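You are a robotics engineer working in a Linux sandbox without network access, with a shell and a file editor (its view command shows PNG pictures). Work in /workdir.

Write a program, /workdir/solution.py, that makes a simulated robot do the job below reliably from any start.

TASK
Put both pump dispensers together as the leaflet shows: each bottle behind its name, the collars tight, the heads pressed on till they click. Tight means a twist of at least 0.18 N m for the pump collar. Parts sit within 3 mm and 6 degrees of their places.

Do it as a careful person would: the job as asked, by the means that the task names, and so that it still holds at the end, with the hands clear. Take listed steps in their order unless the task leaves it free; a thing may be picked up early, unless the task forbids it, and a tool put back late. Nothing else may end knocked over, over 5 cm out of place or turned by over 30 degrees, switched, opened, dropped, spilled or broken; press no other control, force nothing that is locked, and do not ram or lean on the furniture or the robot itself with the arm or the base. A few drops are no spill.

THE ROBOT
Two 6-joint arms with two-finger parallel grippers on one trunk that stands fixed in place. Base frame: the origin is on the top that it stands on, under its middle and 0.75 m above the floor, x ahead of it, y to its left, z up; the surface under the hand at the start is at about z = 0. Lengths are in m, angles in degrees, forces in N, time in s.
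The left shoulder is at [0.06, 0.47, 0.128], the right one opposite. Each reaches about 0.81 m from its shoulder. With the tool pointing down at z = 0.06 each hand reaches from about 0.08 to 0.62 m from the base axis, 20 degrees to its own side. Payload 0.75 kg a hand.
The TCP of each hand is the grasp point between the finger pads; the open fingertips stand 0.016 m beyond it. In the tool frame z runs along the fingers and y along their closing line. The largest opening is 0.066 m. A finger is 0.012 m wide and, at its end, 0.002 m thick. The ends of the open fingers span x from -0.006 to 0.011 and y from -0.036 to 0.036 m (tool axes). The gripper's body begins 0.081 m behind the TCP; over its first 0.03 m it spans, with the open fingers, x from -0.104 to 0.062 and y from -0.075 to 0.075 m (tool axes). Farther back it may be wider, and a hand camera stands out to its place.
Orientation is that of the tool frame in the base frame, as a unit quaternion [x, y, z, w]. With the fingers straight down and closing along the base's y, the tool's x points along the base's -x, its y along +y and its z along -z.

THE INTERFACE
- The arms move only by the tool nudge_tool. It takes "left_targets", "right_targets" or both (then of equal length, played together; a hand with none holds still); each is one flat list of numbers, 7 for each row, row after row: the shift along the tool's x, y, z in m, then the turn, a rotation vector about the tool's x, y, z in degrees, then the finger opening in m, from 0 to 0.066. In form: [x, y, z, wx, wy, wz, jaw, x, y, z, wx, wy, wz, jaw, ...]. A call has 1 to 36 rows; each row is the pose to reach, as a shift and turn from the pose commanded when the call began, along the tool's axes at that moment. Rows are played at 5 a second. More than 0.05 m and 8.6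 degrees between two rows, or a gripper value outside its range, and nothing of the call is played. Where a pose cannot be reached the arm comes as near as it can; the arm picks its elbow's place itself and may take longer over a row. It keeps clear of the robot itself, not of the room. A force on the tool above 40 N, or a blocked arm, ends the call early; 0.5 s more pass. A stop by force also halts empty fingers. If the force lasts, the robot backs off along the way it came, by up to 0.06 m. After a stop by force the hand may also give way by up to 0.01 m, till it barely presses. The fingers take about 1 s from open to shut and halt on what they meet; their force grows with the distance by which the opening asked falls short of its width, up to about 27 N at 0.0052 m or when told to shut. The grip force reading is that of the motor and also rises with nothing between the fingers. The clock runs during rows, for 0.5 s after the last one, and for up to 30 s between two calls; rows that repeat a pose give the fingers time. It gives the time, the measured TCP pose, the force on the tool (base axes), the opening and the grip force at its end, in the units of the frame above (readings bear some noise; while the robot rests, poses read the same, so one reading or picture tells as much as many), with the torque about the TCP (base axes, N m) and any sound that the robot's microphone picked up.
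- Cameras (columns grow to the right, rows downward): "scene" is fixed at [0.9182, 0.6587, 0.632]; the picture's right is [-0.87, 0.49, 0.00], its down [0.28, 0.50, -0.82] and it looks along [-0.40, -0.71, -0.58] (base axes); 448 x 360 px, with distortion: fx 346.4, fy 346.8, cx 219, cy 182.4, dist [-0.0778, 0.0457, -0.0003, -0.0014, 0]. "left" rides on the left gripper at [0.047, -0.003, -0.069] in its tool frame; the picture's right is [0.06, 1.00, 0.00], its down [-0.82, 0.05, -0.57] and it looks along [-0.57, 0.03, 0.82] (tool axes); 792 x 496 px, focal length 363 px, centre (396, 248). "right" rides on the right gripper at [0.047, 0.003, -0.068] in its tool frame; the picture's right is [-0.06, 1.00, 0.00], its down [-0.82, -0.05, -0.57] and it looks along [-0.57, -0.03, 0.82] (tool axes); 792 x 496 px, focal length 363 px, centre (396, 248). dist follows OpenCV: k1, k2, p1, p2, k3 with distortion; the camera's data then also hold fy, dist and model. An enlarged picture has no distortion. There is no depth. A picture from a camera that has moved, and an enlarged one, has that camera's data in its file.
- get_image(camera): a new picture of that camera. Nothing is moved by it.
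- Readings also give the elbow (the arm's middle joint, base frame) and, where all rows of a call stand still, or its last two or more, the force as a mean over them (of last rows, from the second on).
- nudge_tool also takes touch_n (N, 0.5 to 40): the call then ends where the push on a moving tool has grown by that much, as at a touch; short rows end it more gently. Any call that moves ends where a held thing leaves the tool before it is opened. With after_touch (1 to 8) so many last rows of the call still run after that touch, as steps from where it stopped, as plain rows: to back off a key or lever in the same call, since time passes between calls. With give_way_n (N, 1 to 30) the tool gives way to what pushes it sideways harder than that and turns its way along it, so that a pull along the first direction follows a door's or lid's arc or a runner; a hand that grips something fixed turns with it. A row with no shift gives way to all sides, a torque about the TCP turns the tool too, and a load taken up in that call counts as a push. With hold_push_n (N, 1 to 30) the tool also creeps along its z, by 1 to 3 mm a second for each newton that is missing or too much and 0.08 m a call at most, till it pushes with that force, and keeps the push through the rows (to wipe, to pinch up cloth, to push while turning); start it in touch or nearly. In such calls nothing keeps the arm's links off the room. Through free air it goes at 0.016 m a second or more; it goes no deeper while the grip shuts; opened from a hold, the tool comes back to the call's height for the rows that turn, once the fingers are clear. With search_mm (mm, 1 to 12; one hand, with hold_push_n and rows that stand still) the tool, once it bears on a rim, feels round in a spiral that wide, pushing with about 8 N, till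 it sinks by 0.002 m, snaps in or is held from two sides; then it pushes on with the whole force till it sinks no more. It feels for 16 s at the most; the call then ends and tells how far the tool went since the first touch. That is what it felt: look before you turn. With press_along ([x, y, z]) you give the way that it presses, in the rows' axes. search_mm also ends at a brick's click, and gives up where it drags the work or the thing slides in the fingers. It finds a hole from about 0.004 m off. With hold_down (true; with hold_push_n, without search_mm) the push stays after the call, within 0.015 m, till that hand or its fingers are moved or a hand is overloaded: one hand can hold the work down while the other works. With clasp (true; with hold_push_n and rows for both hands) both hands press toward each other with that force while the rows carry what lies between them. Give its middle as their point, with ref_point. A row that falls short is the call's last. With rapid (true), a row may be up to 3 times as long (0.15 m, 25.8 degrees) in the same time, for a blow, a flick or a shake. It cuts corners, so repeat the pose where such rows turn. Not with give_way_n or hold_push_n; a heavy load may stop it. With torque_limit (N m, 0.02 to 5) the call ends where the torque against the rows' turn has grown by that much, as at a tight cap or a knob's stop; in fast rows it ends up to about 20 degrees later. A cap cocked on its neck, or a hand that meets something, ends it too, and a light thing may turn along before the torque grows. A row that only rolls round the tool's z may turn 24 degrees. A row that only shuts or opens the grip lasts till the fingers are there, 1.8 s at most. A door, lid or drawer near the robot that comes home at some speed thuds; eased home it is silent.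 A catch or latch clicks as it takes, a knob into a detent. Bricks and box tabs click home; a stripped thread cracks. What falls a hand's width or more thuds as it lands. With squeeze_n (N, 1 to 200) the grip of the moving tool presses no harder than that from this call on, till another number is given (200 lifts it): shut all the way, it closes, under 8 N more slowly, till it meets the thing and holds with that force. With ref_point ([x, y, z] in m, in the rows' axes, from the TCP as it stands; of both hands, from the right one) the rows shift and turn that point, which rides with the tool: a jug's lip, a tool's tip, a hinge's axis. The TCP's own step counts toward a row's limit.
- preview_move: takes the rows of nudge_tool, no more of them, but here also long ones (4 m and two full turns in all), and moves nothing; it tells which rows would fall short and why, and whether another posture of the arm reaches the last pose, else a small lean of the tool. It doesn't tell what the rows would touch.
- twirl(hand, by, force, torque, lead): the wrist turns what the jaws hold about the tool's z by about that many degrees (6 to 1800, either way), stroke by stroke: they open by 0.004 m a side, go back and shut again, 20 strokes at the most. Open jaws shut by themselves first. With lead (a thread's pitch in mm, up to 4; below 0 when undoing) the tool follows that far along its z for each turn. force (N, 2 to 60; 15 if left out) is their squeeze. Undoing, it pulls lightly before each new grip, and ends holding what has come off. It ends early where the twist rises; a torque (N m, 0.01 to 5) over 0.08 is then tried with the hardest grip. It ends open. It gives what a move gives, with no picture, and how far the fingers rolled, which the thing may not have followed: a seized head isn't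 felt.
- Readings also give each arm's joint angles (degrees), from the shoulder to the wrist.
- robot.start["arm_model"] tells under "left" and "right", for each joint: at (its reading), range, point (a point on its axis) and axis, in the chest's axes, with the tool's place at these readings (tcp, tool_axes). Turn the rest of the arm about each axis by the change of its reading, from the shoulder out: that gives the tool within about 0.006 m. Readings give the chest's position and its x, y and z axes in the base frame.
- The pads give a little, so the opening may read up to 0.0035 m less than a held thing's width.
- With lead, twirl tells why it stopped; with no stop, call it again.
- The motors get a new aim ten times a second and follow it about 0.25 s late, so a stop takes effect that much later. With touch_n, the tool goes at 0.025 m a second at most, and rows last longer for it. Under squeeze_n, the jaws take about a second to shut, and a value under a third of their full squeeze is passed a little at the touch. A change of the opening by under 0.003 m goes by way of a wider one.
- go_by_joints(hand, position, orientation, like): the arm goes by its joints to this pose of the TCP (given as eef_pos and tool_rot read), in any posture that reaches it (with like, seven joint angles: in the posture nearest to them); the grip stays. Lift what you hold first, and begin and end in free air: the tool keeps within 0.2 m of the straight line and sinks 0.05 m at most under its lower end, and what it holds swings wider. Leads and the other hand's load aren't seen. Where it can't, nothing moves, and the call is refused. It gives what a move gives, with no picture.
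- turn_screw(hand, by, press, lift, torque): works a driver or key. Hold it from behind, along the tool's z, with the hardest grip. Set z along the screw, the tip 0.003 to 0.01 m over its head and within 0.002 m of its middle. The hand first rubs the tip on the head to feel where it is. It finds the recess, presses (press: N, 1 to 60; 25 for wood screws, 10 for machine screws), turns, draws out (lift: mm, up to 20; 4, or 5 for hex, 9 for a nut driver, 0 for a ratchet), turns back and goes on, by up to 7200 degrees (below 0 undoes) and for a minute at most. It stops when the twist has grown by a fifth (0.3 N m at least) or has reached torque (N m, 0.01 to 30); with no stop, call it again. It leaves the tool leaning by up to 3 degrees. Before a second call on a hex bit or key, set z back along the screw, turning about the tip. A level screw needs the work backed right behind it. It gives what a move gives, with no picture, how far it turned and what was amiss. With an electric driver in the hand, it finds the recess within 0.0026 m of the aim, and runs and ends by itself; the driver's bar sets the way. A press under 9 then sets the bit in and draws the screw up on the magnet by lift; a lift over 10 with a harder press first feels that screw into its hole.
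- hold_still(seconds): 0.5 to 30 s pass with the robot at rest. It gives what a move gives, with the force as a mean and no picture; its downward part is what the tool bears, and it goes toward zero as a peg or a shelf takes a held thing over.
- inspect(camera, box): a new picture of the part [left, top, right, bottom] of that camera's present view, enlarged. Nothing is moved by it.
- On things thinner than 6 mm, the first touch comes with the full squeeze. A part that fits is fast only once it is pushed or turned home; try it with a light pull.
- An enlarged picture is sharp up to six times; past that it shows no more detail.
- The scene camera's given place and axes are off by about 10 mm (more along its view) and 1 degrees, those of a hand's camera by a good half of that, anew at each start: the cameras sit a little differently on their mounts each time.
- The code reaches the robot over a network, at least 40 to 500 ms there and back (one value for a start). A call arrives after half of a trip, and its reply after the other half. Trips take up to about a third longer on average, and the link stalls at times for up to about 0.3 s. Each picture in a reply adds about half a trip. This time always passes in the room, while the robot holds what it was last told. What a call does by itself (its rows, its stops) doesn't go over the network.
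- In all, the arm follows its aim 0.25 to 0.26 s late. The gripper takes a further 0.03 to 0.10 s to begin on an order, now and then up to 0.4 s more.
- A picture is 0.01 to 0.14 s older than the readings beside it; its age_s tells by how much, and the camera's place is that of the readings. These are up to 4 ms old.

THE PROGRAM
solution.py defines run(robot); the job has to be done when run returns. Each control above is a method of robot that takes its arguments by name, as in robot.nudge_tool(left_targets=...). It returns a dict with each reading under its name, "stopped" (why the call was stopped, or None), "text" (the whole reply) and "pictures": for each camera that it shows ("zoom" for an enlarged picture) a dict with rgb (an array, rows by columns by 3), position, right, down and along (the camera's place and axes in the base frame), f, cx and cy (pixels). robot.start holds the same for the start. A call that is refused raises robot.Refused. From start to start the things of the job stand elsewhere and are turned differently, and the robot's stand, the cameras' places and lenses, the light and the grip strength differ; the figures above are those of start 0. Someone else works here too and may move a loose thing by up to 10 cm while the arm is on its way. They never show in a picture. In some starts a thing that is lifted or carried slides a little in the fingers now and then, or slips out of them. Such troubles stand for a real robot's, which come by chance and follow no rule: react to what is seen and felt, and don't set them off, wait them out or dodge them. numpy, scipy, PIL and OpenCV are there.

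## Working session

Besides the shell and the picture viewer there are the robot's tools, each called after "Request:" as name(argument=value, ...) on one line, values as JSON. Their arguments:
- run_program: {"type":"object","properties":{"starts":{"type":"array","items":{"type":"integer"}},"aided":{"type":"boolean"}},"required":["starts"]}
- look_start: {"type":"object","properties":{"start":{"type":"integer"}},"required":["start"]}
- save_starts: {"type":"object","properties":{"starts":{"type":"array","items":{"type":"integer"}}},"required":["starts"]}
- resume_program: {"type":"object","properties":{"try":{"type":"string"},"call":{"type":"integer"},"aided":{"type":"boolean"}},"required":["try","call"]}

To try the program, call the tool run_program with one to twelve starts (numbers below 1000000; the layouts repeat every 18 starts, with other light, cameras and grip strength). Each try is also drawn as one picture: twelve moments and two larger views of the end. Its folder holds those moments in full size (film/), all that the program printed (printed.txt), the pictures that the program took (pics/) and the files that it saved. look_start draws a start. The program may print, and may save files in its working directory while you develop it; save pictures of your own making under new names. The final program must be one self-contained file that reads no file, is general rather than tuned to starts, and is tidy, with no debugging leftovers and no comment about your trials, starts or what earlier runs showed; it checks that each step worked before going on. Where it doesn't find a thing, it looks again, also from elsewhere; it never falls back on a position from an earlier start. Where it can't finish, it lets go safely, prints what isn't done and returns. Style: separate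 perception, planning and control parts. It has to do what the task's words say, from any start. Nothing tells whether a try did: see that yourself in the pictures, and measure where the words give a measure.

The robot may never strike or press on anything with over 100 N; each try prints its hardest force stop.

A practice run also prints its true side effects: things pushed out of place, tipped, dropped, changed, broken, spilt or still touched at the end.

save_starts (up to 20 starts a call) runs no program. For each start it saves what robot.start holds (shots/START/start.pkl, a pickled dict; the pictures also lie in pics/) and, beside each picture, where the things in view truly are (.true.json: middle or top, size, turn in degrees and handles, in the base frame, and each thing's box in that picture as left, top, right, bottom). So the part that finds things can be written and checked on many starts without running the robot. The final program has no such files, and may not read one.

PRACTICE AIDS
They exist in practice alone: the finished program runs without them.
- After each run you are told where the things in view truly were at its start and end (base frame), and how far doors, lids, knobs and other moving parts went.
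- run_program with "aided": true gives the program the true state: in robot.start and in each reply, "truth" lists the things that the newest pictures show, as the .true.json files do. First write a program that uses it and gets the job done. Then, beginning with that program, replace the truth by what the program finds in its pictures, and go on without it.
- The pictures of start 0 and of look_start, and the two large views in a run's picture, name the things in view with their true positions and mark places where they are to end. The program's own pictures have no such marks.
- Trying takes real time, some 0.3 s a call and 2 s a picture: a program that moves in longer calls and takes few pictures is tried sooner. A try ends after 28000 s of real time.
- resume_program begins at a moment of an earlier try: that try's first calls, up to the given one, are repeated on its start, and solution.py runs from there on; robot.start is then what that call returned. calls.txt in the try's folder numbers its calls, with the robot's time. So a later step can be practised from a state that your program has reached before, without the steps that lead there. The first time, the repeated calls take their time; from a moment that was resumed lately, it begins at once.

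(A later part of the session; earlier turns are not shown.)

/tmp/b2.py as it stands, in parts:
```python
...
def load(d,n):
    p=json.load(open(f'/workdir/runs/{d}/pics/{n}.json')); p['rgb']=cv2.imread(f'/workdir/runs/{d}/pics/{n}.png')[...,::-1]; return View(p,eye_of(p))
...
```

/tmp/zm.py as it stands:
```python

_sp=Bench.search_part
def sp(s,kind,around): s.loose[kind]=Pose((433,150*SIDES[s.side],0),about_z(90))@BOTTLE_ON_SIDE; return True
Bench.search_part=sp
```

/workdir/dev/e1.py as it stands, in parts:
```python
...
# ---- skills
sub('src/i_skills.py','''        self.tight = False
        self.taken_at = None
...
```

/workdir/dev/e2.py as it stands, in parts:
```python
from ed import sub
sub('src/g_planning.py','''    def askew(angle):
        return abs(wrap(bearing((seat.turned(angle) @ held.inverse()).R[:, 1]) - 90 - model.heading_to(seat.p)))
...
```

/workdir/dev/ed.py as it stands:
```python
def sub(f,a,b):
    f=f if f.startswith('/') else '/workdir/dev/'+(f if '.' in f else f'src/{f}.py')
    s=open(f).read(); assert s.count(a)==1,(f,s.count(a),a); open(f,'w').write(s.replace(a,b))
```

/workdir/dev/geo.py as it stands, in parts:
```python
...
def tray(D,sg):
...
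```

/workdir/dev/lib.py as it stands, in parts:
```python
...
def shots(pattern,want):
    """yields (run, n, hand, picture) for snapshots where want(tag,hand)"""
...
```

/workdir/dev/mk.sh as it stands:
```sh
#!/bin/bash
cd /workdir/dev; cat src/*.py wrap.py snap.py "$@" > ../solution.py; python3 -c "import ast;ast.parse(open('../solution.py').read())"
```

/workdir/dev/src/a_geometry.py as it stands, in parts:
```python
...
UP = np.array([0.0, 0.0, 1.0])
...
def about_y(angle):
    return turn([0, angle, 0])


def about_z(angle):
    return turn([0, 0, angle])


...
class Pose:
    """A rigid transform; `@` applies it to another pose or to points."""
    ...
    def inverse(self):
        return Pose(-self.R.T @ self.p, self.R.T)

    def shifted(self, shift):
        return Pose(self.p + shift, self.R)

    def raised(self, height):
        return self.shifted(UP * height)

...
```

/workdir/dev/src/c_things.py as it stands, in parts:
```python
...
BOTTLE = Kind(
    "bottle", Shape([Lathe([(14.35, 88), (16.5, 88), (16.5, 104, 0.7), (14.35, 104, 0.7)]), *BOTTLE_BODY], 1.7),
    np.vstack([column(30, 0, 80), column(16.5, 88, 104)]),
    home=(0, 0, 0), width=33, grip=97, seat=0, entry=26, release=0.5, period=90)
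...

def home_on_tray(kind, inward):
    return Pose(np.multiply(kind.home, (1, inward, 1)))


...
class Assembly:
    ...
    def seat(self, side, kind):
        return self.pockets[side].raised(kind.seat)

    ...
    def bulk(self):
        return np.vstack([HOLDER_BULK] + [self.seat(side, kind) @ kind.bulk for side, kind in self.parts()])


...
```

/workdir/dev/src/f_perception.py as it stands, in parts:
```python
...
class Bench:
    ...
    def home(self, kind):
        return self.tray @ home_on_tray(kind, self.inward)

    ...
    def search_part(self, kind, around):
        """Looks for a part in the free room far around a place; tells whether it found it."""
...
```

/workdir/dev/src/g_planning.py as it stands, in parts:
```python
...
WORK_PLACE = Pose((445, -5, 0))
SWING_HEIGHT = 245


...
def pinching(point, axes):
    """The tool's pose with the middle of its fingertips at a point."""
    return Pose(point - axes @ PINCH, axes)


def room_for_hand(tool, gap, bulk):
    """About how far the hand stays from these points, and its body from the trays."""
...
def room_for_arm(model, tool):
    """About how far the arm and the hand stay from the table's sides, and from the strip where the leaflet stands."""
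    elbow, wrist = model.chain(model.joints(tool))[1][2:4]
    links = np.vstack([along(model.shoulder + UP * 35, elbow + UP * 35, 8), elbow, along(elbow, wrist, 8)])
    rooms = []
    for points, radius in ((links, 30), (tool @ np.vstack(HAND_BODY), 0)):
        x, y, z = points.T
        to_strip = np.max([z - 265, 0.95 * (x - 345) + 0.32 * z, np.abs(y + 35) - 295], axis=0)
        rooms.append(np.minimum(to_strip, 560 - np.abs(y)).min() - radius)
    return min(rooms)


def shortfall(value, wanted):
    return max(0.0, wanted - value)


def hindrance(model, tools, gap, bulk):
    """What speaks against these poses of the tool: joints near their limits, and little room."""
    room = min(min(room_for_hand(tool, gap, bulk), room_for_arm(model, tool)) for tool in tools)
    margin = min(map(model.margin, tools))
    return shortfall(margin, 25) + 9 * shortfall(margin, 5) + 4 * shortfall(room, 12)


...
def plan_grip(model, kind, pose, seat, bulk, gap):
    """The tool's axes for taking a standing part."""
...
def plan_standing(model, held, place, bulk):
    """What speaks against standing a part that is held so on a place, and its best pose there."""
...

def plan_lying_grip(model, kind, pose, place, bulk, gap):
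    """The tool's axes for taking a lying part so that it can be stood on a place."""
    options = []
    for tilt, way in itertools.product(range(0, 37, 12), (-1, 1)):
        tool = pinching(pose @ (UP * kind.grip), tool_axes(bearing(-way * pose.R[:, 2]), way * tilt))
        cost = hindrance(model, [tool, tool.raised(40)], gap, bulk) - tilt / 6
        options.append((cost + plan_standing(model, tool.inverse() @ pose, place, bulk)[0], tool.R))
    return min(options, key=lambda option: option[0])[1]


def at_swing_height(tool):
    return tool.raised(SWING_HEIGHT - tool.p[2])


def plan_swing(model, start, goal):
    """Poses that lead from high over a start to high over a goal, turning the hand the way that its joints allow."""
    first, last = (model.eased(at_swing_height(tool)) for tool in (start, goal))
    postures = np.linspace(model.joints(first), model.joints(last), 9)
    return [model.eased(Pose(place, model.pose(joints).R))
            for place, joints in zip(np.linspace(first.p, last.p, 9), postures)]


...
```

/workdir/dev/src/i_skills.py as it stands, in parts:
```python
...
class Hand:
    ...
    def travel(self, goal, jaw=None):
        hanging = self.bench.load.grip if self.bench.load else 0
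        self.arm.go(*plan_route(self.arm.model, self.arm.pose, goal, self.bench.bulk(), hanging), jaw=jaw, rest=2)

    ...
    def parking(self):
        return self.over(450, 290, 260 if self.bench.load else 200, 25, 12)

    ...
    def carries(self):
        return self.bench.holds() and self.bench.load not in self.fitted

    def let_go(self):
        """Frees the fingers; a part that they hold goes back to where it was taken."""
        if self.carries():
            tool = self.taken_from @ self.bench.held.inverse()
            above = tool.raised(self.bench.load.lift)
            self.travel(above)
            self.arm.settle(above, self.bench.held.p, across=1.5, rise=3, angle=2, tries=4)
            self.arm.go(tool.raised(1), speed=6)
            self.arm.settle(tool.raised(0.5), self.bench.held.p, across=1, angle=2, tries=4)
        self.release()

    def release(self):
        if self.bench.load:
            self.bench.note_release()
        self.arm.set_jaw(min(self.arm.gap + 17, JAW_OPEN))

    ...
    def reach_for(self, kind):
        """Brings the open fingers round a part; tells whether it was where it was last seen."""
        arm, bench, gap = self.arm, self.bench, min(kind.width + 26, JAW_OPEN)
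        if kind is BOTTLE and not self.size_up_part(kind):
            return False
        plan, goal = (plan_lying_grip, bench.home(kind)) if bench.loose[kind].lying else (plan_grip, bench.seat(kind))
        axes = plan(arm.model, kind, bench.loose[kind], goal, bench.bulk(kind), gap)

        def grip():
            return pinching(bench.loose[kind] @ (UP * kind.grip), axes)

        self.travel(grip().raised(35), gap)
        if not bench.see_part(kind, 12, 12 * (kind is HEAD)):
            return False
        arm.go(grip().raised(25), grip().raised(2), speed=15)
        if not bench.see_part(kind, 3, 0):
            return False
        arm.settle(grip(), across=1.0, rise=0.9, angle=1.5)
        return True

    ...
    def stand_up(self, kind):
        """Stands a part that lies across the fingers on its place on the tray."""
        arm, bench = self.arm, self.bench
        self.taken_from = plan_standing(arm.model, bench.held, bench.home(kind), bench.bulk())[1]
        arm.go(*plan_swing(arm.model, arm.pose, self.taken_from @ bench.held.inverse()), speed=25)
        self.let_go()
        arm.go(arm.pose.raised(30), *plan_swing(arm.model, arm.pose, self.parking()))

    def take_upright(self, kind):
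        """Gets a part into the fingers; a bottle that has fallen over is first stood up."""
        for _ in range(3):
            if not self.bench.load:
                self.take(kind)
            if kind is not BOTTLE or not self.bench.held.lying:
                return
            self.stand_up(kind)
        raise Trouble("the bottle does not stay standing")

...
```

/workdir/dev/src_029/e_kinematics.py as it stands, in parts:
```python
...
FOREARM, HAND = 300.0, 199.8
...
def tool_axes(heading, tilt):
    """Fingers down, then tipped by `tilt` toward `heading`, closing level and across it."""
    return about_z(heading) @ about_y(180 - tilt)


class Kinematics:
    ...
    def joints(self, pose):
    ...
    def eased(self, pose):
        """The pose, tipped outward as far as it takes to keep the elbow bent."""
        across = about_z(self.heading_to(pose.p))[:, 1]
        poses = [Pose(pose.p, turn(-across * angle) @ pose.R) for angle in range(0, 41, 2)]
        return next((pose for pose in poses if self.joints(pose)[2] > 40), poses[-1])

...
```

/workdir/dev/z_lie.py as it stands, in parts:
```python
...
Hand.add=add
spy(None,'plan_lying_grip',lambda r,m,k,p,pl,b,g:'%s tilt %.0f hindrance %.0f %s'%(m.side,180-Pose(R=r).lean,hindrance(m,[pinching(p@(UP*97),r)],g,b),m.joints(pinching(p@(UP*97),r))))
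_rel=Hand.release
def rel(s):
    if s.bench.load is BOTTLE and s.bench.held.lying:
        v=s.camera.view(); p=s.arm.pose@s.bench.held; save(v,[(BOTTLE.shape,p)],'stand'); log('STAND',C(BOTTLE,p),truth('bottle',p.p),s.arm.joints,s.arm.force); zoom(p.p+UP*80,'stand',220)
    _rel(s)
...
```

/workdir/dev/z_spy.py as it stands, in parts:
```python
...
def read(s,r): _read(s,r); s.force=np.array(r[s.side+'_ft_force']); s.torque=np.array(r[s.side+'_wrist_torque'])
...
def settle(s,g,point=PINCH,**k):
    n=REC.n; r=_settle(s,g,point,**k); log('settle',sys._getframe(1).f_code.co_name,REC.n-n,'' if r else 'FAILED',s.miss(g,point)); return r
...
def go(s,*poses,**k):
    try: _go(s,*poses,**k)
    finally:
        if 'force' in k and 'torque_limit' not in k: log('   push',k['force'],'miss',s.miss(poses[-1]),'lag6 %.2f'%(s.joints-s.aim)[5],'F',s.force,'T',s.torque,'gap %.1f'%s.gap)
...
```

```bash
cd /workdir/dev; python3 - <<'E'
from ed import sub
s=open('src/g_planning.py').read(); a=s.index('def plan_lying_grip'); b=s.index('def at_swing_height')
s=s[:a]+'''def plan_fallen_grip(model, kind, pose, place, bulk, gap):
    """The tool's axes for taking a part that leans or lies, so that it can be stood on a place."""
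    options = []
    for tilt in range(-90, 91, 12):
        held = pinching(UP * kind.grip, tool_axes(0, tilt)).inverse()
        standing = plan_standing(model, held, place, bulk)[0] + abs(tilt - 18) / 6
        for spin in range(0, 360, 10):
            tool = pose @ Pose(R=about_z(spin)) @ held.inverse()
            slant = (180 - tool.lean) / 6 + shortfall(tool.lean, 140) + 100 * abs(tool.R[2, 1])
            options.append((standing + slant + hindrance(model, [tool, tool.raised(40)], gap, bulk), tool.R))
    return min(options, key=lambda option: option[0])[1]


'''+s[b:]
open('src/g_planning.py','w').write(s)
sub('i_skills','''        plan, goal = (plan_lying_grip, bench.home(kind)) if bench.loose[kind].lying else (plan_grip, bench.seat(kind))
        axes = plan(arm.model, kind, bench.loose[kind], goal, bench.bulk(kind), gap)
''','''        if has_fallen(kind, bench.loose[kind]):
            axes = plan_fallen_grip(arm.model, kind, bench.loose[kind], bench.home(kind), bench.bulk(kind), gap)
        else:
            axes = plan_grip(arm.model, kind, bench.loose[kind], bench.seat(kind), bench.bulk(kind), gap)
''')
sub('i_skills','''        if self.carries():
            tool = self.taken_from @ self.bench.held.inverse()
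            above = tool.raised(self.bench.load.lift)
            self.travel(above)
            self.arm.settle(above, self.bench.held.p, across=1.5, rise=3, angle=2, tries=4)
            self.arm.go(tool.raised(1), speed=6)
            self.arm.settle(tool.raised(0.5), self.bench.held.p, across=1, angle=2, tries=4)
        self.release()
''','''        if self.carries():
            self.set_down(self.taken_from)
        self.release()

    def set_down(self, pose):
        tool = pose @ self.bench.held.inverse()
        above = tool.raised(self.bench.load.lift)
        self.travel(above)
        self.arm.settle(above, self.bench.held.p, across=1.5, rise=3, angle=2, tries=4)
        self.arm.go(tool.raised(1), speed=6)
        self.arm.settle(tool.raised(0.5), self.bench.held.p, across=1, angle=2, tries=4)
''')
sub('i_skills','''        """Stands a part that lies across the fingers on its place on the tray."""
        arm, bench = self.arm, self.bench
        self.taken_from = plan_standing(arm.model, bench.held, bench.home(kind), bench.bulk())[1]
        arm.go(*plan_swing(arm.model, arm.pose, self.taken_from @ bench.held.inverse()), speed=25)
        self.let_go()
''','''        """Stands a part that is held at any angle on its place on the tray."""
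        arm, bench = self.arm, self.bench
        standing = plan_standing(arm.model, bench.held, bench.home(kind), bench.bulk())[1]
        arm.go(*plan_swing(arm.model, arm.pose, standing @ bench.held.inverse()), speed=25)
        self.set_down(standing)
        self.release()
''')
sub('i_skills','''if kind is not BOTTLE or not self.bench.held.lying:''','''if not has_fallen(kind, self.taken_from):''')
sub('c_things','''def home_on_tray(''','''def has_fallen(kind, pose):
    return kind is BOTTLE and pose.lean > 5


def home_on_tray(''')
sub('z_lie.py','plan_lying_grip','plan_fallen_grip'); sub('z_lie.py','s.bench.held.lying','has_fallen(BOTTLE,s.taken_from)')
sub('/tmp/zm.py','BOTTLE_ON_SIDE','Pose((-52,0,25),about_y(90))')
E
cat > /tmp/b5.py <<'E'
from lib import *
import time,os,pickle
seen={}; out=[]
for d,n,h,p in shots(sys.argv[1],lambda t,h:'search_part' in t and BOTTLE in h.bench.lost):
    k=seen[d,h.side]=seen.get((d,h.side),0)+1
    if k>1: continue
    b=h.bench; f='/tmp/fb_%s_%d.pkl'%(d,n)
    if not os.path.exists(f): b.search_part(BOTTLE,b.loose[BOTTLE]); pickle.dump((b.loose[BOTTLE].p,b.loose[BOTTLE].R),open(f,'wb'))
    pose=Pose(*pickle.load(open(f,'rb'))); m=h.arm.model; bulk=b.bulk(BOTTLE); t=time.time()
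    if pose.lean<5: continue
    ax=plan_fallen_grip(m,BOTTLE,pose,b.home(BOTTLE),bulk,59); tool=pinching(pose@(UP*97),ax); held=tool.inverse()@pose
    c,st=plan_standing(m,held,b.home(BOTTLE),bulk); end=st@held.inverse()
    path=plan_swing(m,tool,end)+plan_swing(m,end,h.parking())
    print(d[9:],h.side,'l%.0f tilt %.0f roll %.0f held %.0f'%(pose.lean,180-tool.lean,57*tool.R[2,1],180-held.lean),'h %.0f c %.0f'%(hindrance(m,[tool,tool.raised(40)],59,bulk),c),'room %.0f %.0f'%(room_for_hand(tool,59,bulk),room_for_arm(m,tool)),np.int32(m.joints(tool)[2:]),np.int32(m.joints(end)),'path %.0f %.0f %.0f'%(min(map(m.margin,path)),min(room_for_arm(m,q) for q in path),min(room_for_hand(q,66,bulk) for q in path)),'%.1fs'%(time.time()-t))
E
python3 - '032_start[0-3]' < /tmp/b5.py & python3 - '032_start[4-7]' < /tmp/b5.py > /tmp/o2; wait; cat /tmp/o2;  ./mk.sh z_spy.py z_lie.py /tmp/zm.py; X=600 python3 mock.py 0 >/dev/null; grep -n "STAND\|UP\|TROUBLE\|fallen\|DROP\|Error" /tmp/mock/log.txt | cut -c1-200;  ./mk.sh z_spy.py z_lie.py; sed -n 25,45p ../runs/032_start139/log.txt | cut -c1-170
```

```text
0 left l55 tilt 2 roll -2 held 54 h 0 c 6 room 42 21 [56  0 88 63] [ -1   8 119 -62  64 121] path 19 54 92 1.2s
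1 right l48 tilt 30 roll 0 held 78 h 21 c 8 room 7 43 [ 87 -32  73 104] [  -6   16  129   90   74 -141] path 17 21 90 1.2s
139 right l83 tilt 17 roll 4 held 66 h 1 c 7 room 31 16 [ 67  -6  91 -38] [  -9    6  131   93   57 -128] path 7 19 103 1.1s
139 left l73 tilt 5 roll 0 held 78 h 0 c 17 room 13 12 [58 -4 75 22] [   9    8  143 -107   68  151] path 18 25 71 1.2s
3 right l91 tilt 25 roll 0 held 66 h 0 c 4 room 49 34 [ 108   25   63 -109] [ -6  14 121  77  68  48] path 26 10 102 1.0s
3 left l13 tilt 5 roll -0 held 18 h 0 c 0 room 87 52 [75 -4 76 60] [-14   0 112   0  49   0] path 20 61 115 1.1s
4 right l12 tilt 6 roll 0 held 18 h 0 c 0 room 63 25 [ 69   2  80 -59] [ 20   2 110  -3  52   5] path 17 23 115 1.1s
5 left l13 tilt 5 roll 1 held 18 h 0 c 0 room 69 42 [60 -1 81 31] [-26   3 108   1  50  -2] path 17 57 110 1.2s
6 right l91 tilt 13 roll -0 held 78 h 0 c 5 room 46 30 [107  16  59 -99] [ -7  11 141 120  64  25] path 27 -23 103 1.1s
6 left l14 tilt 4 roll 1 held 18 h 0 c 0 room 74 61 [80 -4 76 55] [-19   3 109  -1  51   3] path 22 61 115 1.1s
7 right l93 tilt 43 roll 37 held 78 h 25 c 5 room 6 13 [ 99  36  78 -63] [ -7  15 133  98  70  30] path 15 23 61 1.0s
7 left l23 tilt 5 roll -0 held 18 h 0 c 0 room 73 59 [73  2 81 29] [-13   1 111   0  46  -1] path 16 61 119 1.1s
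14:  77    98 DROPPED right 0 20 -90
15:  77    98 TROUBLE dropped
16:  85   108 plan_fallen_grip right tilt 0 hindrance 41 [ 44.61  39.31  67.06   0.    73.63 -45.39] 0.9s
20:  96   127 STAND [439.9 -330.0 z9.0 y60.0 l0.0] - [  -9.28   21.04  136.57  109.08   82.18 -158.89] [-0.3  0.2 -0.4]
21: 100   134 stand_up UP - 
35: 134   178 DROPPED left 0 195 90
36: 134   178 TROUBLE dropped
37: 142   189 plan_fallen_grip left tilt 36 hindrance 0 [-21.57  22.01 106.89 -47.91  47.44 -79.23] 1.0s
41: 154   214 STAND [440.0 330.0 z9.0 y-90.0 l0.0] - [  4.65  14.62 109.86 -57.26  73.72 121.11] [ 0.3  0.5 -0.2]
42: 158   220 stand_up UP - 
  65   107 locate name_contrast holder (467.4 0.7 3.6 y1.7 l0.7) sc 0.86 n 365 TRUE(446 -6 z0..38 y1 l0) 
  65   107 name_contrast (0, array([-13.55,   6.17,   7.38], dtype=float32)) 
  65   107 assign (0, np.False_) 
  67   110 locate see_part bottle [459.1 -352.4 z6.5 y1.5 l1.1] sc 0.54 n 284 TRUE(452 -353 z8..112 y2 l0) 
  67   110 plan_grip right bottle tilt 22 swerve -0 
  69   114 locate see_part bottle [461.0 -352.6 z6.8 y1.7 l0.4] sc 0.64 n 182 TRUE(452 -353 z8..112 y2 l0) 
  71   116 locate see_part bottle [460.9 -352.5 z7.6 y1.9 l0.3] sc 0.52 n 260 TRUE(452 -353 z8..112 y2 l0) 
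  72   118 settle reach_for 1  [-0.07 -0.31 -0.17 -0.16  0.51 -0.26]
  78   128 DROPPED right 0 20 -90
  78   128 TROUBLE dropped
  83   136 locate search_part bottle [426.6 -441.8 z2.8 y28.5 l0.7] sc 0.14 n 327 TRUE(439 -267 z8..79 y-10 l78) 1.8s
  83   136 locate search_part bottle [429.2 -432.1 z26.8 y3.0 l86.9] sc 0.24 n 279 TRUE(439 -267 z8..79 y-10 l78) 2.1s
  85   143 locate search_part bottle [423.3 -246.9 z12.2 y-3.8 l1.3] sc 0.29 n 241 TRUE(439 -267 z8..79 y-10 l78) 1.4s
  85   143 locate search_part bottle [446.1 -266.0 z32.6 y73.9 l81.7] sc 0.46 n 142 TRUE(439 -267 z8..79 y-10 l78) 1.9s
  87   150 locate see_part bottle [446.5 -265.8 z34.3 y74.4 l81.0] sc 0.47 n 151 TRUE(439 -267 z8..79 y-10 l78) 
  89   152 locate see_part bottle [446.5 -267.3 z35.5 y78.4 l79.7] sc 0.62 n 170 TRUE(439 -267 z8..79 y-10 l78) 
  89   152 plan_lying_grip right tilt 12 hindrance 0 [ 34.66  31.21  76.71  -6.02  82.75 143.05] 
  91   160 locate see_part bottle [451.0 -278.5 z36.7 y79.2 l80.2] sc 0.21 n 333 TRUE(438 -318 z8..58 y-104 l90) 
  91   160 TROUBLE the bottle does not stay where it was seen
  96   170 locate see_part bottle [449.0 -279.2 z35.2 y77.7 l80.3] sc 0.28 n 179 TRUE(438 -318 z8..58 y-104 l90) 
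  98   172 locate search_part bottle [432.7 -331.7 z-1.3 y77.3 l2.3] sc 0.20 n 249 TRUE(438 -318 z8..58 y-104 l90) 1.4s
```

```bash
cd /workdir/dev; python3 - <<'E'
from ed import sub
sub('g_planning','''    postures = np.linspace(model.joints(first), model.joints(last), 9)
    return [model.eased(Pose(place, model.pose(joints).R))
            for place, joints in zip(np.linspace(first.p, last.p, 9), postures)]
''','''    postures, poses = np.linspace(model.joints(first), model.joints(last), 9), []
    for place, joints in zip(np.linspace(first.p, last.p, 9), postures):
        pose = model.eased(Pose(place, model.pose(joints).R))
        wrist_y = (pose @ (-UP * HAND))[1]
        poses.append(pose.shifted((0, np.clip(wrist_y, 45 - TABLE_SIDE, TABLE_SIDE - 45) - wrist_y, 0)))
    return poses
''')
sub('g_planning','SWING_HEIGHT = 245\n','TABLE_SIDE, SWING_HEIGHT = 560, 245\n'); sub('g_planning','560 - np.abs(y)','TABLE_SIDE - np.abs(y)')
E
python3 - '032_start[16]' < /tmp/b5.py; ./mk.sh z_spy.py z_lie.py
```

```text
1 right l48 tilt 30 roll 0 held 78 h 21 c 8 room 7 43 [ 87 -32  73 104] [  -6   16  129   90   74 -141] path 17 21 90 1.1s
139 right l83 tilt 17 roll 4 held 66 h 1 c 7 room 31 16 [ 67  -6  91 -38] [  -9    6  131   93   57 -128] path 7 19 103 0.9s
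139 left l73 tilt 5 roll 0 held 78 h 0 c 17 room 13 12 [58 -4 75 22] [   9    8  143 -107   68  151] path 18 25 71 1.1s
6 right l91 tilt 13 roll -0 held 78 h 0 c 5 room 46 30 [107  16  59 -99] [ -7  11 141 120  64  25] path 27 17 103 1.0s
6 left l14 tilt 4 roll 1 held 18 h 0 c 0 room 74 61 [80 -4 76 55] [-19   3 109  -1  51   3] path 22 61 115 1.1s
```

Request:
run_program(starts=[0,1,4,5,7,9,10,139], aided=true)

```text
start 0: the program ran to its end; ended at 473 s after 295 calls; force stops 0; side effects: none; picture: runs/033_start0/film.png
truly, at the start (base frame, m): dispenser holder middle [0.451, 0.005, 0.019], turned 75.0 degrees; soap bottle middle [0.45, -0.352, 0.06], turned 92.0 degrees; neck seal middle [0.437, -0.252, 0.013], turned -88.0 degrees; pump barrel middle [0.535, -0.349, 0.062], turned -88.0 degrees; valve ball middle [0.507, -0.25, 0.027], turned -88.0 degrees; pump spring middle [0.582, -0.247, 0.021], turned -88.0 degrees; pump piston middle [0.605, -0.347, 0.03], turned -88.0 degrees; hand rub bottle middle [0.415, 0.294, 0.06], turned 96.0 degrees; neck seal middle [0.416, 0.194, 0.013], turned -84.0 degrees; pump barrel middle [0.499, 0.304, 0.062], turned -84.0 degrees; valve ball middle [0.485, 0.202, 0.027], turned -84.0 degrees; pump spring middle [0.56, 0.21, 0.021], turned -84.0 degrees; pump piston middle [0.569, 0.312, 0.03], turned -84.0 degrees; pump collar middle [0.664, -0.245, 0.022], turned -88.0 degrees; pump head middle [0.679, -0.344, 0.019], turned 92.0 degrees; pump collar middle [0.641, 0.219, 0.022], turned -84.0 degrees
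truly, at the end (base frame, m): dispenser holder middle [0.453, -0.012, 0.019], turned 89.0 degrees; soap bottle middle [0.452, -0.057, 0.064], turned 179.0 degrees; neck seal middle [0.451, -0.057, 0.115], turned -91.0 degrees; pump barrel middle [0.451, -0.056, 0.076], turned -66.0 degrees; valve ball middle [0.507, -0.25, 0.027], turned -88.0 degrees; pump spring middle [0.582, -0.247, 0.021], turned -88.0 degrees; pump piston middle [0.605, -0.347, 0.03], turned -88.0 degrees; hand rub bottle middle [0.454, 0.034, 0.064], turned -91.0 degrees; neck seal middle [0.455, 0.033, 0.115], turned -93.0 degrees; pump barrel middle [0.454, 0.033, 0.076], turned -112.0 degrees; valve ball middle [0.485, 0.202, 0.027], turned -84.0 degrees; pump spring middle [0.56, 0.21, 0.021], turned -84.0 degrees; pump piston middle [0.569, 0.312, 0.03], turned -84.0 degrees; pump collar middle [0.664, -0.245, 0.022], turned -88.0 degrees; pump head middle [0.679, -0.344, 0.019], turned 92.0 degrees; pump collar middle [0.641, 0.219, 0.022], turned -84.0 degrees
)
    ~~~~^^^^^^^^^^^^
  File "solution.py", line 2240, in add
    if kind is BALL: raise SystemExit
                     ^^^^^^^^^^^^^^^^
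SystemExit

start 1: the program ran to its end; ended at 535 s after 335 calls; force stops 0; side effects: none; picture: runs/033_start1/film.png
truly, at the start (base frame, m): dispenser holder middle [0.43, 0.028, 0.019], turned 115.0 degrees; soap bottle middle [0.435, -0.316, 0.06], turned 86.0 degrees; neck seal middle [0.432, -0.216, 0.013], turned -94.0 degrees; pump barrel middle [0.52, -0.322, 0.062], turned -94.0 degrees; pump spring middle [0.577, -0.226, 0.021], turned -94.0 degrees; pump piston middle [0.59, -0.327, 0.03], turned -94.0 degrees; hand rub bottle middle [0.447, 0.366, 0.06], turned 92.0 degrees; neck seal middle [0.44, 0.266, 0.013], turned -88.0 degrees; pump barrel middle [0.532, 0.369, 0.062], turned -88.0 degrees; pump piston middle [0.602, 0.371, 0.03], turned -88.0 degrees; pump collar middle [0.659, -0.232, 0.022], turned -94.0 degrees; pump head middle [0.663, -0.332, 0.019], turned 86.0 degrees; pump collar middle [0.667, 0.273, 0.022], turned -88.0 degrees; pump head middle [0.676, 0.373, 0.019], turned 92.0 degrees; dispenser leaflet middle [0.189, -0.069, 0.133], turned 83.0 degrees; checked towel middle [0.346, 0.5, 0.023], its own corners [[0.341, 0.494, 0.001], [0.275, 0.428, 0.006], [0.381, 0.494, 0.03], [0.477, 0.477, 0.001]], 20% lying open
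truly, at the end (base frame, m): dispenser holder middle [0.455, -0.002, 0.019], turned 91.0 degrees; soap bottle middle [0.456, -0.048, 0.064], turned 180.0 degrees; neck seal middle [0.455, -0.048, 0.115], turned -62.0 degrees; pump barrel middle [0.455, -0.048, 0.076], turned -67.0 degrees; valve ball middle [0.502, -0.221, 0.027], turned -94.0 degrees; pump spring middle [0.577, -0.226, 0.021], turned -94.0 degrees; pump piston middle [0.59, -0.327, 0.03], turned -94.0 degrees; hand rub bottle middle [0.453, 0.045, 0.064], turned 1.0 degrees; neck seal middle [0.454, 0.045, 0.115], turned -113.0 degrees; pump barrel middle [0.454, 0.044, 0.076], turned -117.0 degrees; valve ball middle [0.51, 0.268, 0.027], turned -88.0 degrees; pump spring middle [0.585, 0.27, 0.021], turned -88.0 degrees; pump piston middle [0.602, 0.371, 0.03], turned -88.0 degrees; pump collar middle [0.659, -0.232, 0.022], turned -94.0 degrees; pump head middle [0.663, -0.332, 0.019], turned 86.0 degrees; pump collar middle [0.667, 0.273, 0.022], turned -88.0 degrees
)
    ~~~~^^^^^^^^^^^^
  File "solution.py", line 2240, in add
    if kind is BALL: raise SystemExit
                     ^^^^^^^^^^^^^^^^
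SystemExit

start 4: the program ran to its end; ended at 240 s after 131 calls; force stops 0; side effects: none; picture: runs/033_start4/film.png
truly, at the start (base frame, m): dispenser holder middle [0.532, 0.038, 0.019], turned 88.0 degrees; soap bottle middle [0.439, -0.333, 0.06], turned 92.0 degrees; neck seal middle [0.426, -0.234, 0.013], turned -88.0 degrees; pump barrel middle [0.524, -0.331, 0.062], turned -88.0 degrees; valve ball middle [0.496, -0.232, 0.027], turned -88.0 degrees; pump spring middle [0.571, -0.229, 0.021], turned -88.0 degrees; pump piston middle [0.594, -0.328, 0.03], turned -88.0 degrees; hand rub bottle middle [0.422, 0.336, 0.06], turned 89.0 degrees; neck seal middle [0.409, 0.236, 0.013], turned -91.0 degrees; pump barrel middle [0.507, 0.333, 0.062], turned -91.0 degrees; valve ball middle [0.479, 0.234, 0.027], turned -91.0 degrees; pump spring middle [0.554, 0.232, 0.021], turned -91.0 degrees; pump piston middle [0.577, 0.332, 0.03], turned -91.0 degrees; pump collar middle [0.653, -0.227, 0.022], turned -88.0 degrees; pump head middle [0.668, -0.326, 0.019], turned 92.0 degrees; pump collar middle [0.636, 0.23, 0.022], turned -91.0 degrees
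truly, at the end (base frame, m): dispenser holder middle [0.519, 0.031, 0.019], turned 89.0 degrees; soap bottle middle [0.502, -0.134, 0.029], turned 92.0 degrees; neck seal middle [0.437, -0.235, 0.013], turned -56.0 degrees; pump barrel middle [0.524, -0.331, 0.062], turned -88.0 degrees; valve ball middle [0.496, -0.232, 0.027], turned -88.0 degrees; pump spring middle [0.571, -0.229, 0.021], turned -88.0 degrees; pump piston middle [0.594, -0.328, 0.03], turned -88.0 degrees; hand rub bottle middle [0.422, 0.336, 0.06], turned 89.0 degrees; neck seal middle [0.409, 0.236, 0.013], turned -91.0 degrees; pump barrel middle [0.507, 0.333, 0.062], turned -91.0 degrees; pump spring middle [0.554, 0.232, 0.021], turned -91.0 degrees; pump piston middle [0.577, 0.332, 0.03], turned -91.0 degrees; pump collar middle [0.653, -0.227, 0.022], turned -88.0 degrees; pump head middle [0.668, -0.326, 0.019], turned 92.0 degrees; pump collar middle [0.636, 0.23, 0.022], turned -91.0 degrees; pump head middle [0.651, 0.33, 0.019], turned 89.0 degrees
Gave up: the right arm does not reach that far.
Not done: fitting the right bottle, fitting the right seal, fitting the right barrel, fitting the right ball, fitting the right spring, fitting the right piston, fitting the right collar, fitting the right head, tightening the right collar, setting the right head straight, fitting the left bottle, fitting the left seal, fitting the left barrel, fitting the left ball, fitting the left spring, fitting the left piston, fitting the left collar, fitting the left head, tightening the left collar, setting the left head straight.

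start 5: the program ran to its end; ended at 462 s after 273 calls; force stops 0; side effects: none; picture: runs/033_start5/film.png
truly, at the start (base frame, m): dispenser holder middle [0.445, -0.021, 0.019], turned 128.0 degrees; soap bottle middle [0.446, -0.34, 0.06], turned 91.0 degrees; neck seal middle [0.433, -0.24, 0.013], turned -89.0 degrees; pump barrel middle [0.531, -0.338, 0.062], turned -89.0 degrees; valve ball middle [0.503, -0.238, 0.027], turned -89.0 degrees; pump spring middle [0.578, -0.237, 0.021], turned -89.0 degrees; pump piston middle [0.6, -0.336, 0.03], turned -89.0 degrees; hand rub bottle middle [0.432, 0.285, 0.06], turned 105.0 degrees; neck seal middle [0.449, 0.186, 0.013], turned -75.0 degrees; pump barrel middle [0.514, 0.308, 0.062], turned -75.0 degrees; pump spring middle [0.589, 0.224, 0.021], turned -75.0 degrees; pump piston middle [0.582, 0.326, 0.03], turned -75.0 degrees; pump collar middle [0.66, -0.235, 0.022], turned -89.0 degrees; pump head middle [0.674, -0.334, 0.019], turned 91.0 degrees; pump collar middle [0.668, 0.246, 0.022], turned -75.0 degrees; pump head middle [0.653, 0.345, 0.019], turned 105.0 degrees
truly, at the end (base frame, m): dispenser holder middle [0.447, -0.005, 0.019], turned 93.0 degrees; soap bottle middle [0.451, -0.051, 0.064], turned 93.0 degrees; neck seal middle [0.451, -0.05, 0.115], turned -82.0 degrees; pump barrel middle [0.45, -0.05, 0.076], turned -59.0 degrees; valve ball middle [0.503, -0.238, 0.027], turned -89.0 degrees; pump spring middle [0.578, -0.237, 0.021], turned -89.0 degrees; pump piston middle [0.6, -0.336, 0.03], turned -89.0 degrees; hand rub bottle middle [0.444, 0.041, 0.064], turned 93.0 degrees; neck seal middle [0.445, 0.041, 0.115], turned -85.0 degrees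; pump barrel middle [0.445, 0.042, 0.076], turned -107.0 degrees; valve ball middle [0.516, 0.205, 0.027], turned -75.0 degrees; pump spring middle [0.589, 0.224, 0.021], turned -75.0 degrees; pump piston middle [0.582, 0.326, 0.03], turned -75.0 degrees; pump collar middle [0.66, -0.235, 0.022], turned -89.0 degrees; pump head middle [0.674, -0.334, 0.019], turned 91.0 degrees; pump collar middle [0.668, 0.246, 0.022], turned -75.0 degrees
)
    ~~~~^^^^^^^^^^^^
  File "solution.py", line 2240, in add
    if kind is BALL: raise SystemExit
                     ^^^^^^^^^^^^^^^^
SystemExit

start 7: the program ran to its end; ended at 543 s after 300 calls; force stops 0; side effects: none; picture: runs/033_start7/film.png
truly, at the start (base frame, m): dispenser holder middle [0.493, 0.004, 0.019], turned 77.0 degrees; soap bottle middle [0.442, -0.321, 0.06], turned 89.0 degrees; neck seal middle [0.433, -0.221, 0.013], turned -91.0 degrees; pump barrel middle [0.527, -0.322, 0.062], turned -91.0 degrees; valve ball middle [0.503, -0.222, 0.027], turned -91.0 degrees; pump spring middle [0.578, -0.223, 0.021], turned -91.0 degrees; pump piston middle [0.597, -0.323, 0.03], turned -91.0 degrees; hand rub bottle middle [0.465, 0.375, 0.06], turned 90.0 degrees; neck seal middle [0.456, 0.275, 0.013], turned -90.0 degrees; pump barrel middle [0.55, 0.375, 0.062], turned -90.0 degrees; pump spring middle [0.601, 0.276, 0.021], turned -90.0 degrees; pump piston middle [0.62, 0.376, 0.03], turned -90.0 degrees; pump collar middle [0.66, -0.224, 0.022], turned -91.0 degrees; pump head middle [0.67, -0.324, 0.019], turned 89.0 degrees; pump collar middle [0.683, 0.276, 0.022], turned -90.0 degrees; pump head middle [0.694, 0.376, 0.019], turned 90.0 degrees
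truly, at the end (base frame, m): dispenser holder middle [0.448, -0.009, 0.019], turned 81.0 degrees; soap bottle middle [0.441, -0.054, 0.064], turned -9.0 degrees; neck seal middle [0.441, -0.055, 0.115], turned -97.0 degrees; pump barrel middle [0.441, -0.054, 0.076], turned -58.0 degrees; valve ball middle [0.503, -0.222, 0.027], turned -91.0 degrees; pump spring middle [0.578, -0.223, 0.021], turned -91.0 degrees; pump piston middle [0.597, -0.323, 0.03], turned -91.0 degrees; hand rub bottle middle [0.455, 0.037, 0.064], turned 81.0 degrees; neck seal middle [0.455, 0.036, 0.115], turned -103.0 degrees; pump barrel middle [0.455, 0.036, 0.076], turned -127.0 degrees; valve ball middle [0.526, 0.275, 0.027], turned -90.0 degrees; pump spring middle [0.601, 0.276, 0.021], turned -90.0 degrees; pump piston middle [0.62, 0.376, 0.03], turned -90.0 degrees; pump collar middle [0.66, -0.224, 0.022], turned -91.0 degrees; pump head middle [0.67, -0.324, 0.019], turned 89.0 degrees; pump collar middle [0.683, 0.276, 0.022], turned -90.0 degrees
)
    ~~~~^^^^^^^^^^^^
  File "solution.py", line 2240, in add
    if kind is BALL: raise SystemExit
                     ^^^^^^^^^^^^^^^^
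SystemExit

start 9: the program ran to its end; ended at 571 s after 332 calls; force stops 0; side effects: none; picture: runs/033_start9/film.png
truly, at the start (base frame, m): dispenser holder middle [0.427, -0.011, 0.019], turned 64.0 degrees; soap bottle middle [0.458, -0.34, 0.06], turned 94.0 degrees; neck seal middle [0.442, -0.24, 0.013], turned -86.0 degrees; pump barrel middle [0.543, -0.334, 0.062], turned -86.0 degrees; valve ball middle [0.512, -0.236, 0.027], turned -86.0 degrees; pump spring middle [0.586, -0.231, 0.021], turned -86.0 degrees; pump piston middle [0.613, -0.33, 0.03], turned -86.0 degrees; hand rub bottle middle [0.443, 0.291, 0.06], turned 99.0 degrees; neck seal middle [0.45, 0.191, 0.013], turned -81.0 degrees; pump barrel middle [0.527, 0.305, 0.062], turned -80.0 degrees; valve ball middle [0.519, 0.202, 0.027], turned -81.0 degrees; pump spring middle [0.593, 0.215, 0.021], turned -81.0 degrees; pump piston middle [0.596, 0.317, 0.03], turned -81.0 degrees; pump collar middle [0.668, -0.226, 0.022], turned -86.0 degrees; pump head middle [0.686, -0.325, 0.019], turned 94.0 degrees; pump collar middle [0.674, 0.228, 0.022], turned -81.0 degrees
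truly, at the end (base frame, m): dispenser holder middle [0.442, 0.001, 0.019], turned 85.0 degrees; soap bottle middle [0.439, -0.045, 0.064], turned 85.0 degrees; neck seal middle [0.44, -0.044, 0.115], turned -66.0 degrees; pump barrel middle [0.44, -0.044, 0.076], turned -56.0 degrees; valve ball middle [0.512, -0.236, 0.027], turned -86.0 degrees; pump spring middle [0.586, -0.231, 0.021], turned -86.0 degrees; pump piston middle [0.613, -0.33, 0.03], turned -86.0 degrees; hand rub bottle middle [0.446, 0.047, 0.064], turned 175.0 degrees; neck seal middle [0.446, 0.047, 0.115], turned -95.0 degrees; pump barrel middle [0.446, 0.046, 0.076], turned -106.0 degrees; valve ball middle [0.519, 0.202, 0.027], turned -81.0 degrees; pump spring middle [0.593, 0.215, 0.021], turned -81.0 degrees; pump piston middle [0.596, 0.317, 0.03], turned -81.0 degrees; pump collar middle [0.668, -0.226, 0.022], turned -86.0 degrees; pump head middle [0.686, -0.325, 0.019], turned 94.0 degrees; pump collar middle [0.674, 0.228, 0.022], turned -81.0 degrees
)
    ~~~~^^^^^^^^^^^^
  File "solution.py", line 2240, in add
    if kind is BALL: raise SystemExit
                     ^^^^^^^^^^^^^^^^
SystemExit

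start 10: the program ran to its end; ended at 627 s after 317 calls; force stops 0; side effects: none; picture: runs/033_start10/film.png
truly, at the start (base frame, m): dispenser holder middle [0.506, -0.009, 0.019], turned 76.0 degrees; soap bottle middle [0.436, -0.311, 0.06], turned 88.0 degrees; neck seal middle [0.431, -0.21, 0.013], turned -92.0 degrees; pump barrel middle [0.521, -0.314, 0.062], turned -92.0 degrees; valve ball middle [0.501, -0.213, 0.027], turned -92.0 degrees; pump spring middle [0.576, -0.216, 0.021], turned -92.0 degrees; pump piston middle [0.591, -0.317, 0.03], turned -92.0 degrees; hand rub bottle middle [0.437, 0.296, 0.06], turned 98.0 degrees; neck seal middle [0.441, 0.195, 0.013], turned -82.0 degrees; pump barrel middle [0.522, 0.307, 0.062], turned -82.0 degrees; valve ball middle [0.511, 0.205, 0.027], turned -82.0 degrees; pump spring middle [0.585, 0.215, 0.021], turned -82.0 degrees; pump piston middle [0.591, 0.317, 0.03], turned -82.0 degrees; pump collar middle [0.657, -0.22, 0.022], turned -92.0 degrees; pump head middle [0.665, -0.32, 0.019], turned 88.0 degrees; pump collar middle [0.666, 0.226, 0.022], turned -82.0 degrees
truly, at the end (base frame, m): dispenser holder middle [0.452, -0.012, 0.019], turned 81.0 degrees; soap bottle middle [0.444, -0.058, 0.064], turned 80.0 degrees; neck seal middle [0.444, -0.058, 0.115], turned -51.0 degrees; pump barrel middle [0.443, -0.058, 0.076], turned -59.0 degrees; valve ball middle [0.501, -0.213, 0.027], turned -92.0 degrees; pump spring middle [0.576, -0.216, 0.021], turned -92.0 degrees; pump piston middle [0.591, -0.317, 0.03], turned -92.0 degrees; hand rub bottle middle [0.459, 0.034, 0.064], turned 171.0 degrees; neck seal middle [0.459, 0.033, 0.115], turned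 -129.0 degrees; pump barrel middle [0.46, 0.033, 0.076], turned -110.0 degrees; valve ball middle [0.511, 0.205, 0.027], turned -82.0 degrees; pump spring middle [0.585, 0.215, 0.021], turned -82.0 degrees; pump piston middle [0.591, 0.317, 0.03], turned -82.0 degrees; pump collar middle [0.657, -0.22, 0.022], turned -92.0 degrees; pump head middle [0.665, -0.32, 0.019], turned 88.0 degrees; pump collar middle [0.666, 0.226, 0.022], turned -82.0 degrees
)
    ~~~~^^^^^^^^^^^^
  File "solution.py", line 2240, in add
    if kind is BALL: raise SystemExit
                     ^^^^^^^^^^^^^^^^
SystemExit

start 139: the program ran to its end; ended at 560 s after 340 calls; force stops 0; side effects: none; picture: runs/033_start139/film.png
truly, at the start (base frame, m): dispenser holder middle [0.593, -0.055, 0.019], turned 106.0 degrees; soap bottle middle [0.452, -0.353, 0.06], turned 92.0 degrees; neck seal middle [0.439, -0.253, 0.013], turned -88.0 degrees; pump barrel middle [0.537, -0.351, 0.062], turned -88.0 degrees; valve ball middle [0.509, -0.251, 0.027], turned -88.0 degrees; pump spring middle [0.584, -0.249, 0.021], turned -88.0 degrees; pump piston middle [0.607, -0.349, 0.03], turned -88.0 degrees; hand rub bottle middle [0.411, 0.328, 0.06], turned 92.0 degrees; neck seal middle [0.404, 0.228, 0.013], turned -88.0 degrees; pump barrel middle [0.496, 0.331, 0.062], turned -88.0 degrees; valve ball middle [0.474, 0.23, 0.027], turned -88.0 degrees; pump spring middle [0.549, 0.233, 0.021], turned -88.0 degrees; pump piston middle [0.566, 0.333, 0.03], turned -88.0 degrees; pump collar middle [0.666, -0.247, 0.022], turned -88.0 degrees; pump head middle [0.68, -0.347, 0.019], turned 92.0 degrees; pump collar middle [0.631, 0.236, 0.022], turned -88.0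 degrees
truly, at the end (base frame, m): dispenser holder middle [0.447, -0.004, 0.019], turned 91.0 degrees; soap bottle middle [0.448, -0.05, 0.064], turned -179.0 degrees; neck seal middle [0.448, -0.049, 0.115], turned -67.0 degrees; pump barrel middle [0.448, -0.049, 0.076], turned -60.0 degrees; valve ball middle [0.509, -0.251, 0.027], turned -88.0 degrees; pump spring middle [0.584, -0.249, 0.021], turned -88.0 degrees; pump piston middle [0.607, -0.349, 0.03], turned -88.0 degrees; hand rub bottle middle [0.447, 0.041, 0.064], turned 91.0 degrees; neck seal middle [0.448, 0.041, 0.115], turned -58.0 degrees; pump barrel middle [0.448, 0.041, 0.076], turned -119.0 degrees; valve ball middle [0.474, 0.23, 0.027], turned -88.0 degrees; pump spring middle [0.549, 0.233, 0.021], turned -88.0 degrees; pump piston middle [0.566, 0.333, 0.03], turned -88.0 degrees; pump collar middle [0.666, -0.247, 0.022], turned -88.0 degrees; pump head middle [0.68, -0.347, 0.019], turned 92.0 degrees; pump collar middle [0.631, 0.236, 0.022], turned -88.0 degrees
)
    ~~~~^^^^^^^^^^^^
  File "solution.py", line 2240, in add
    if kind is BALL: raise SystemExit
                     ^^^^^^^^^^^^^^^^
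SystemExit
```

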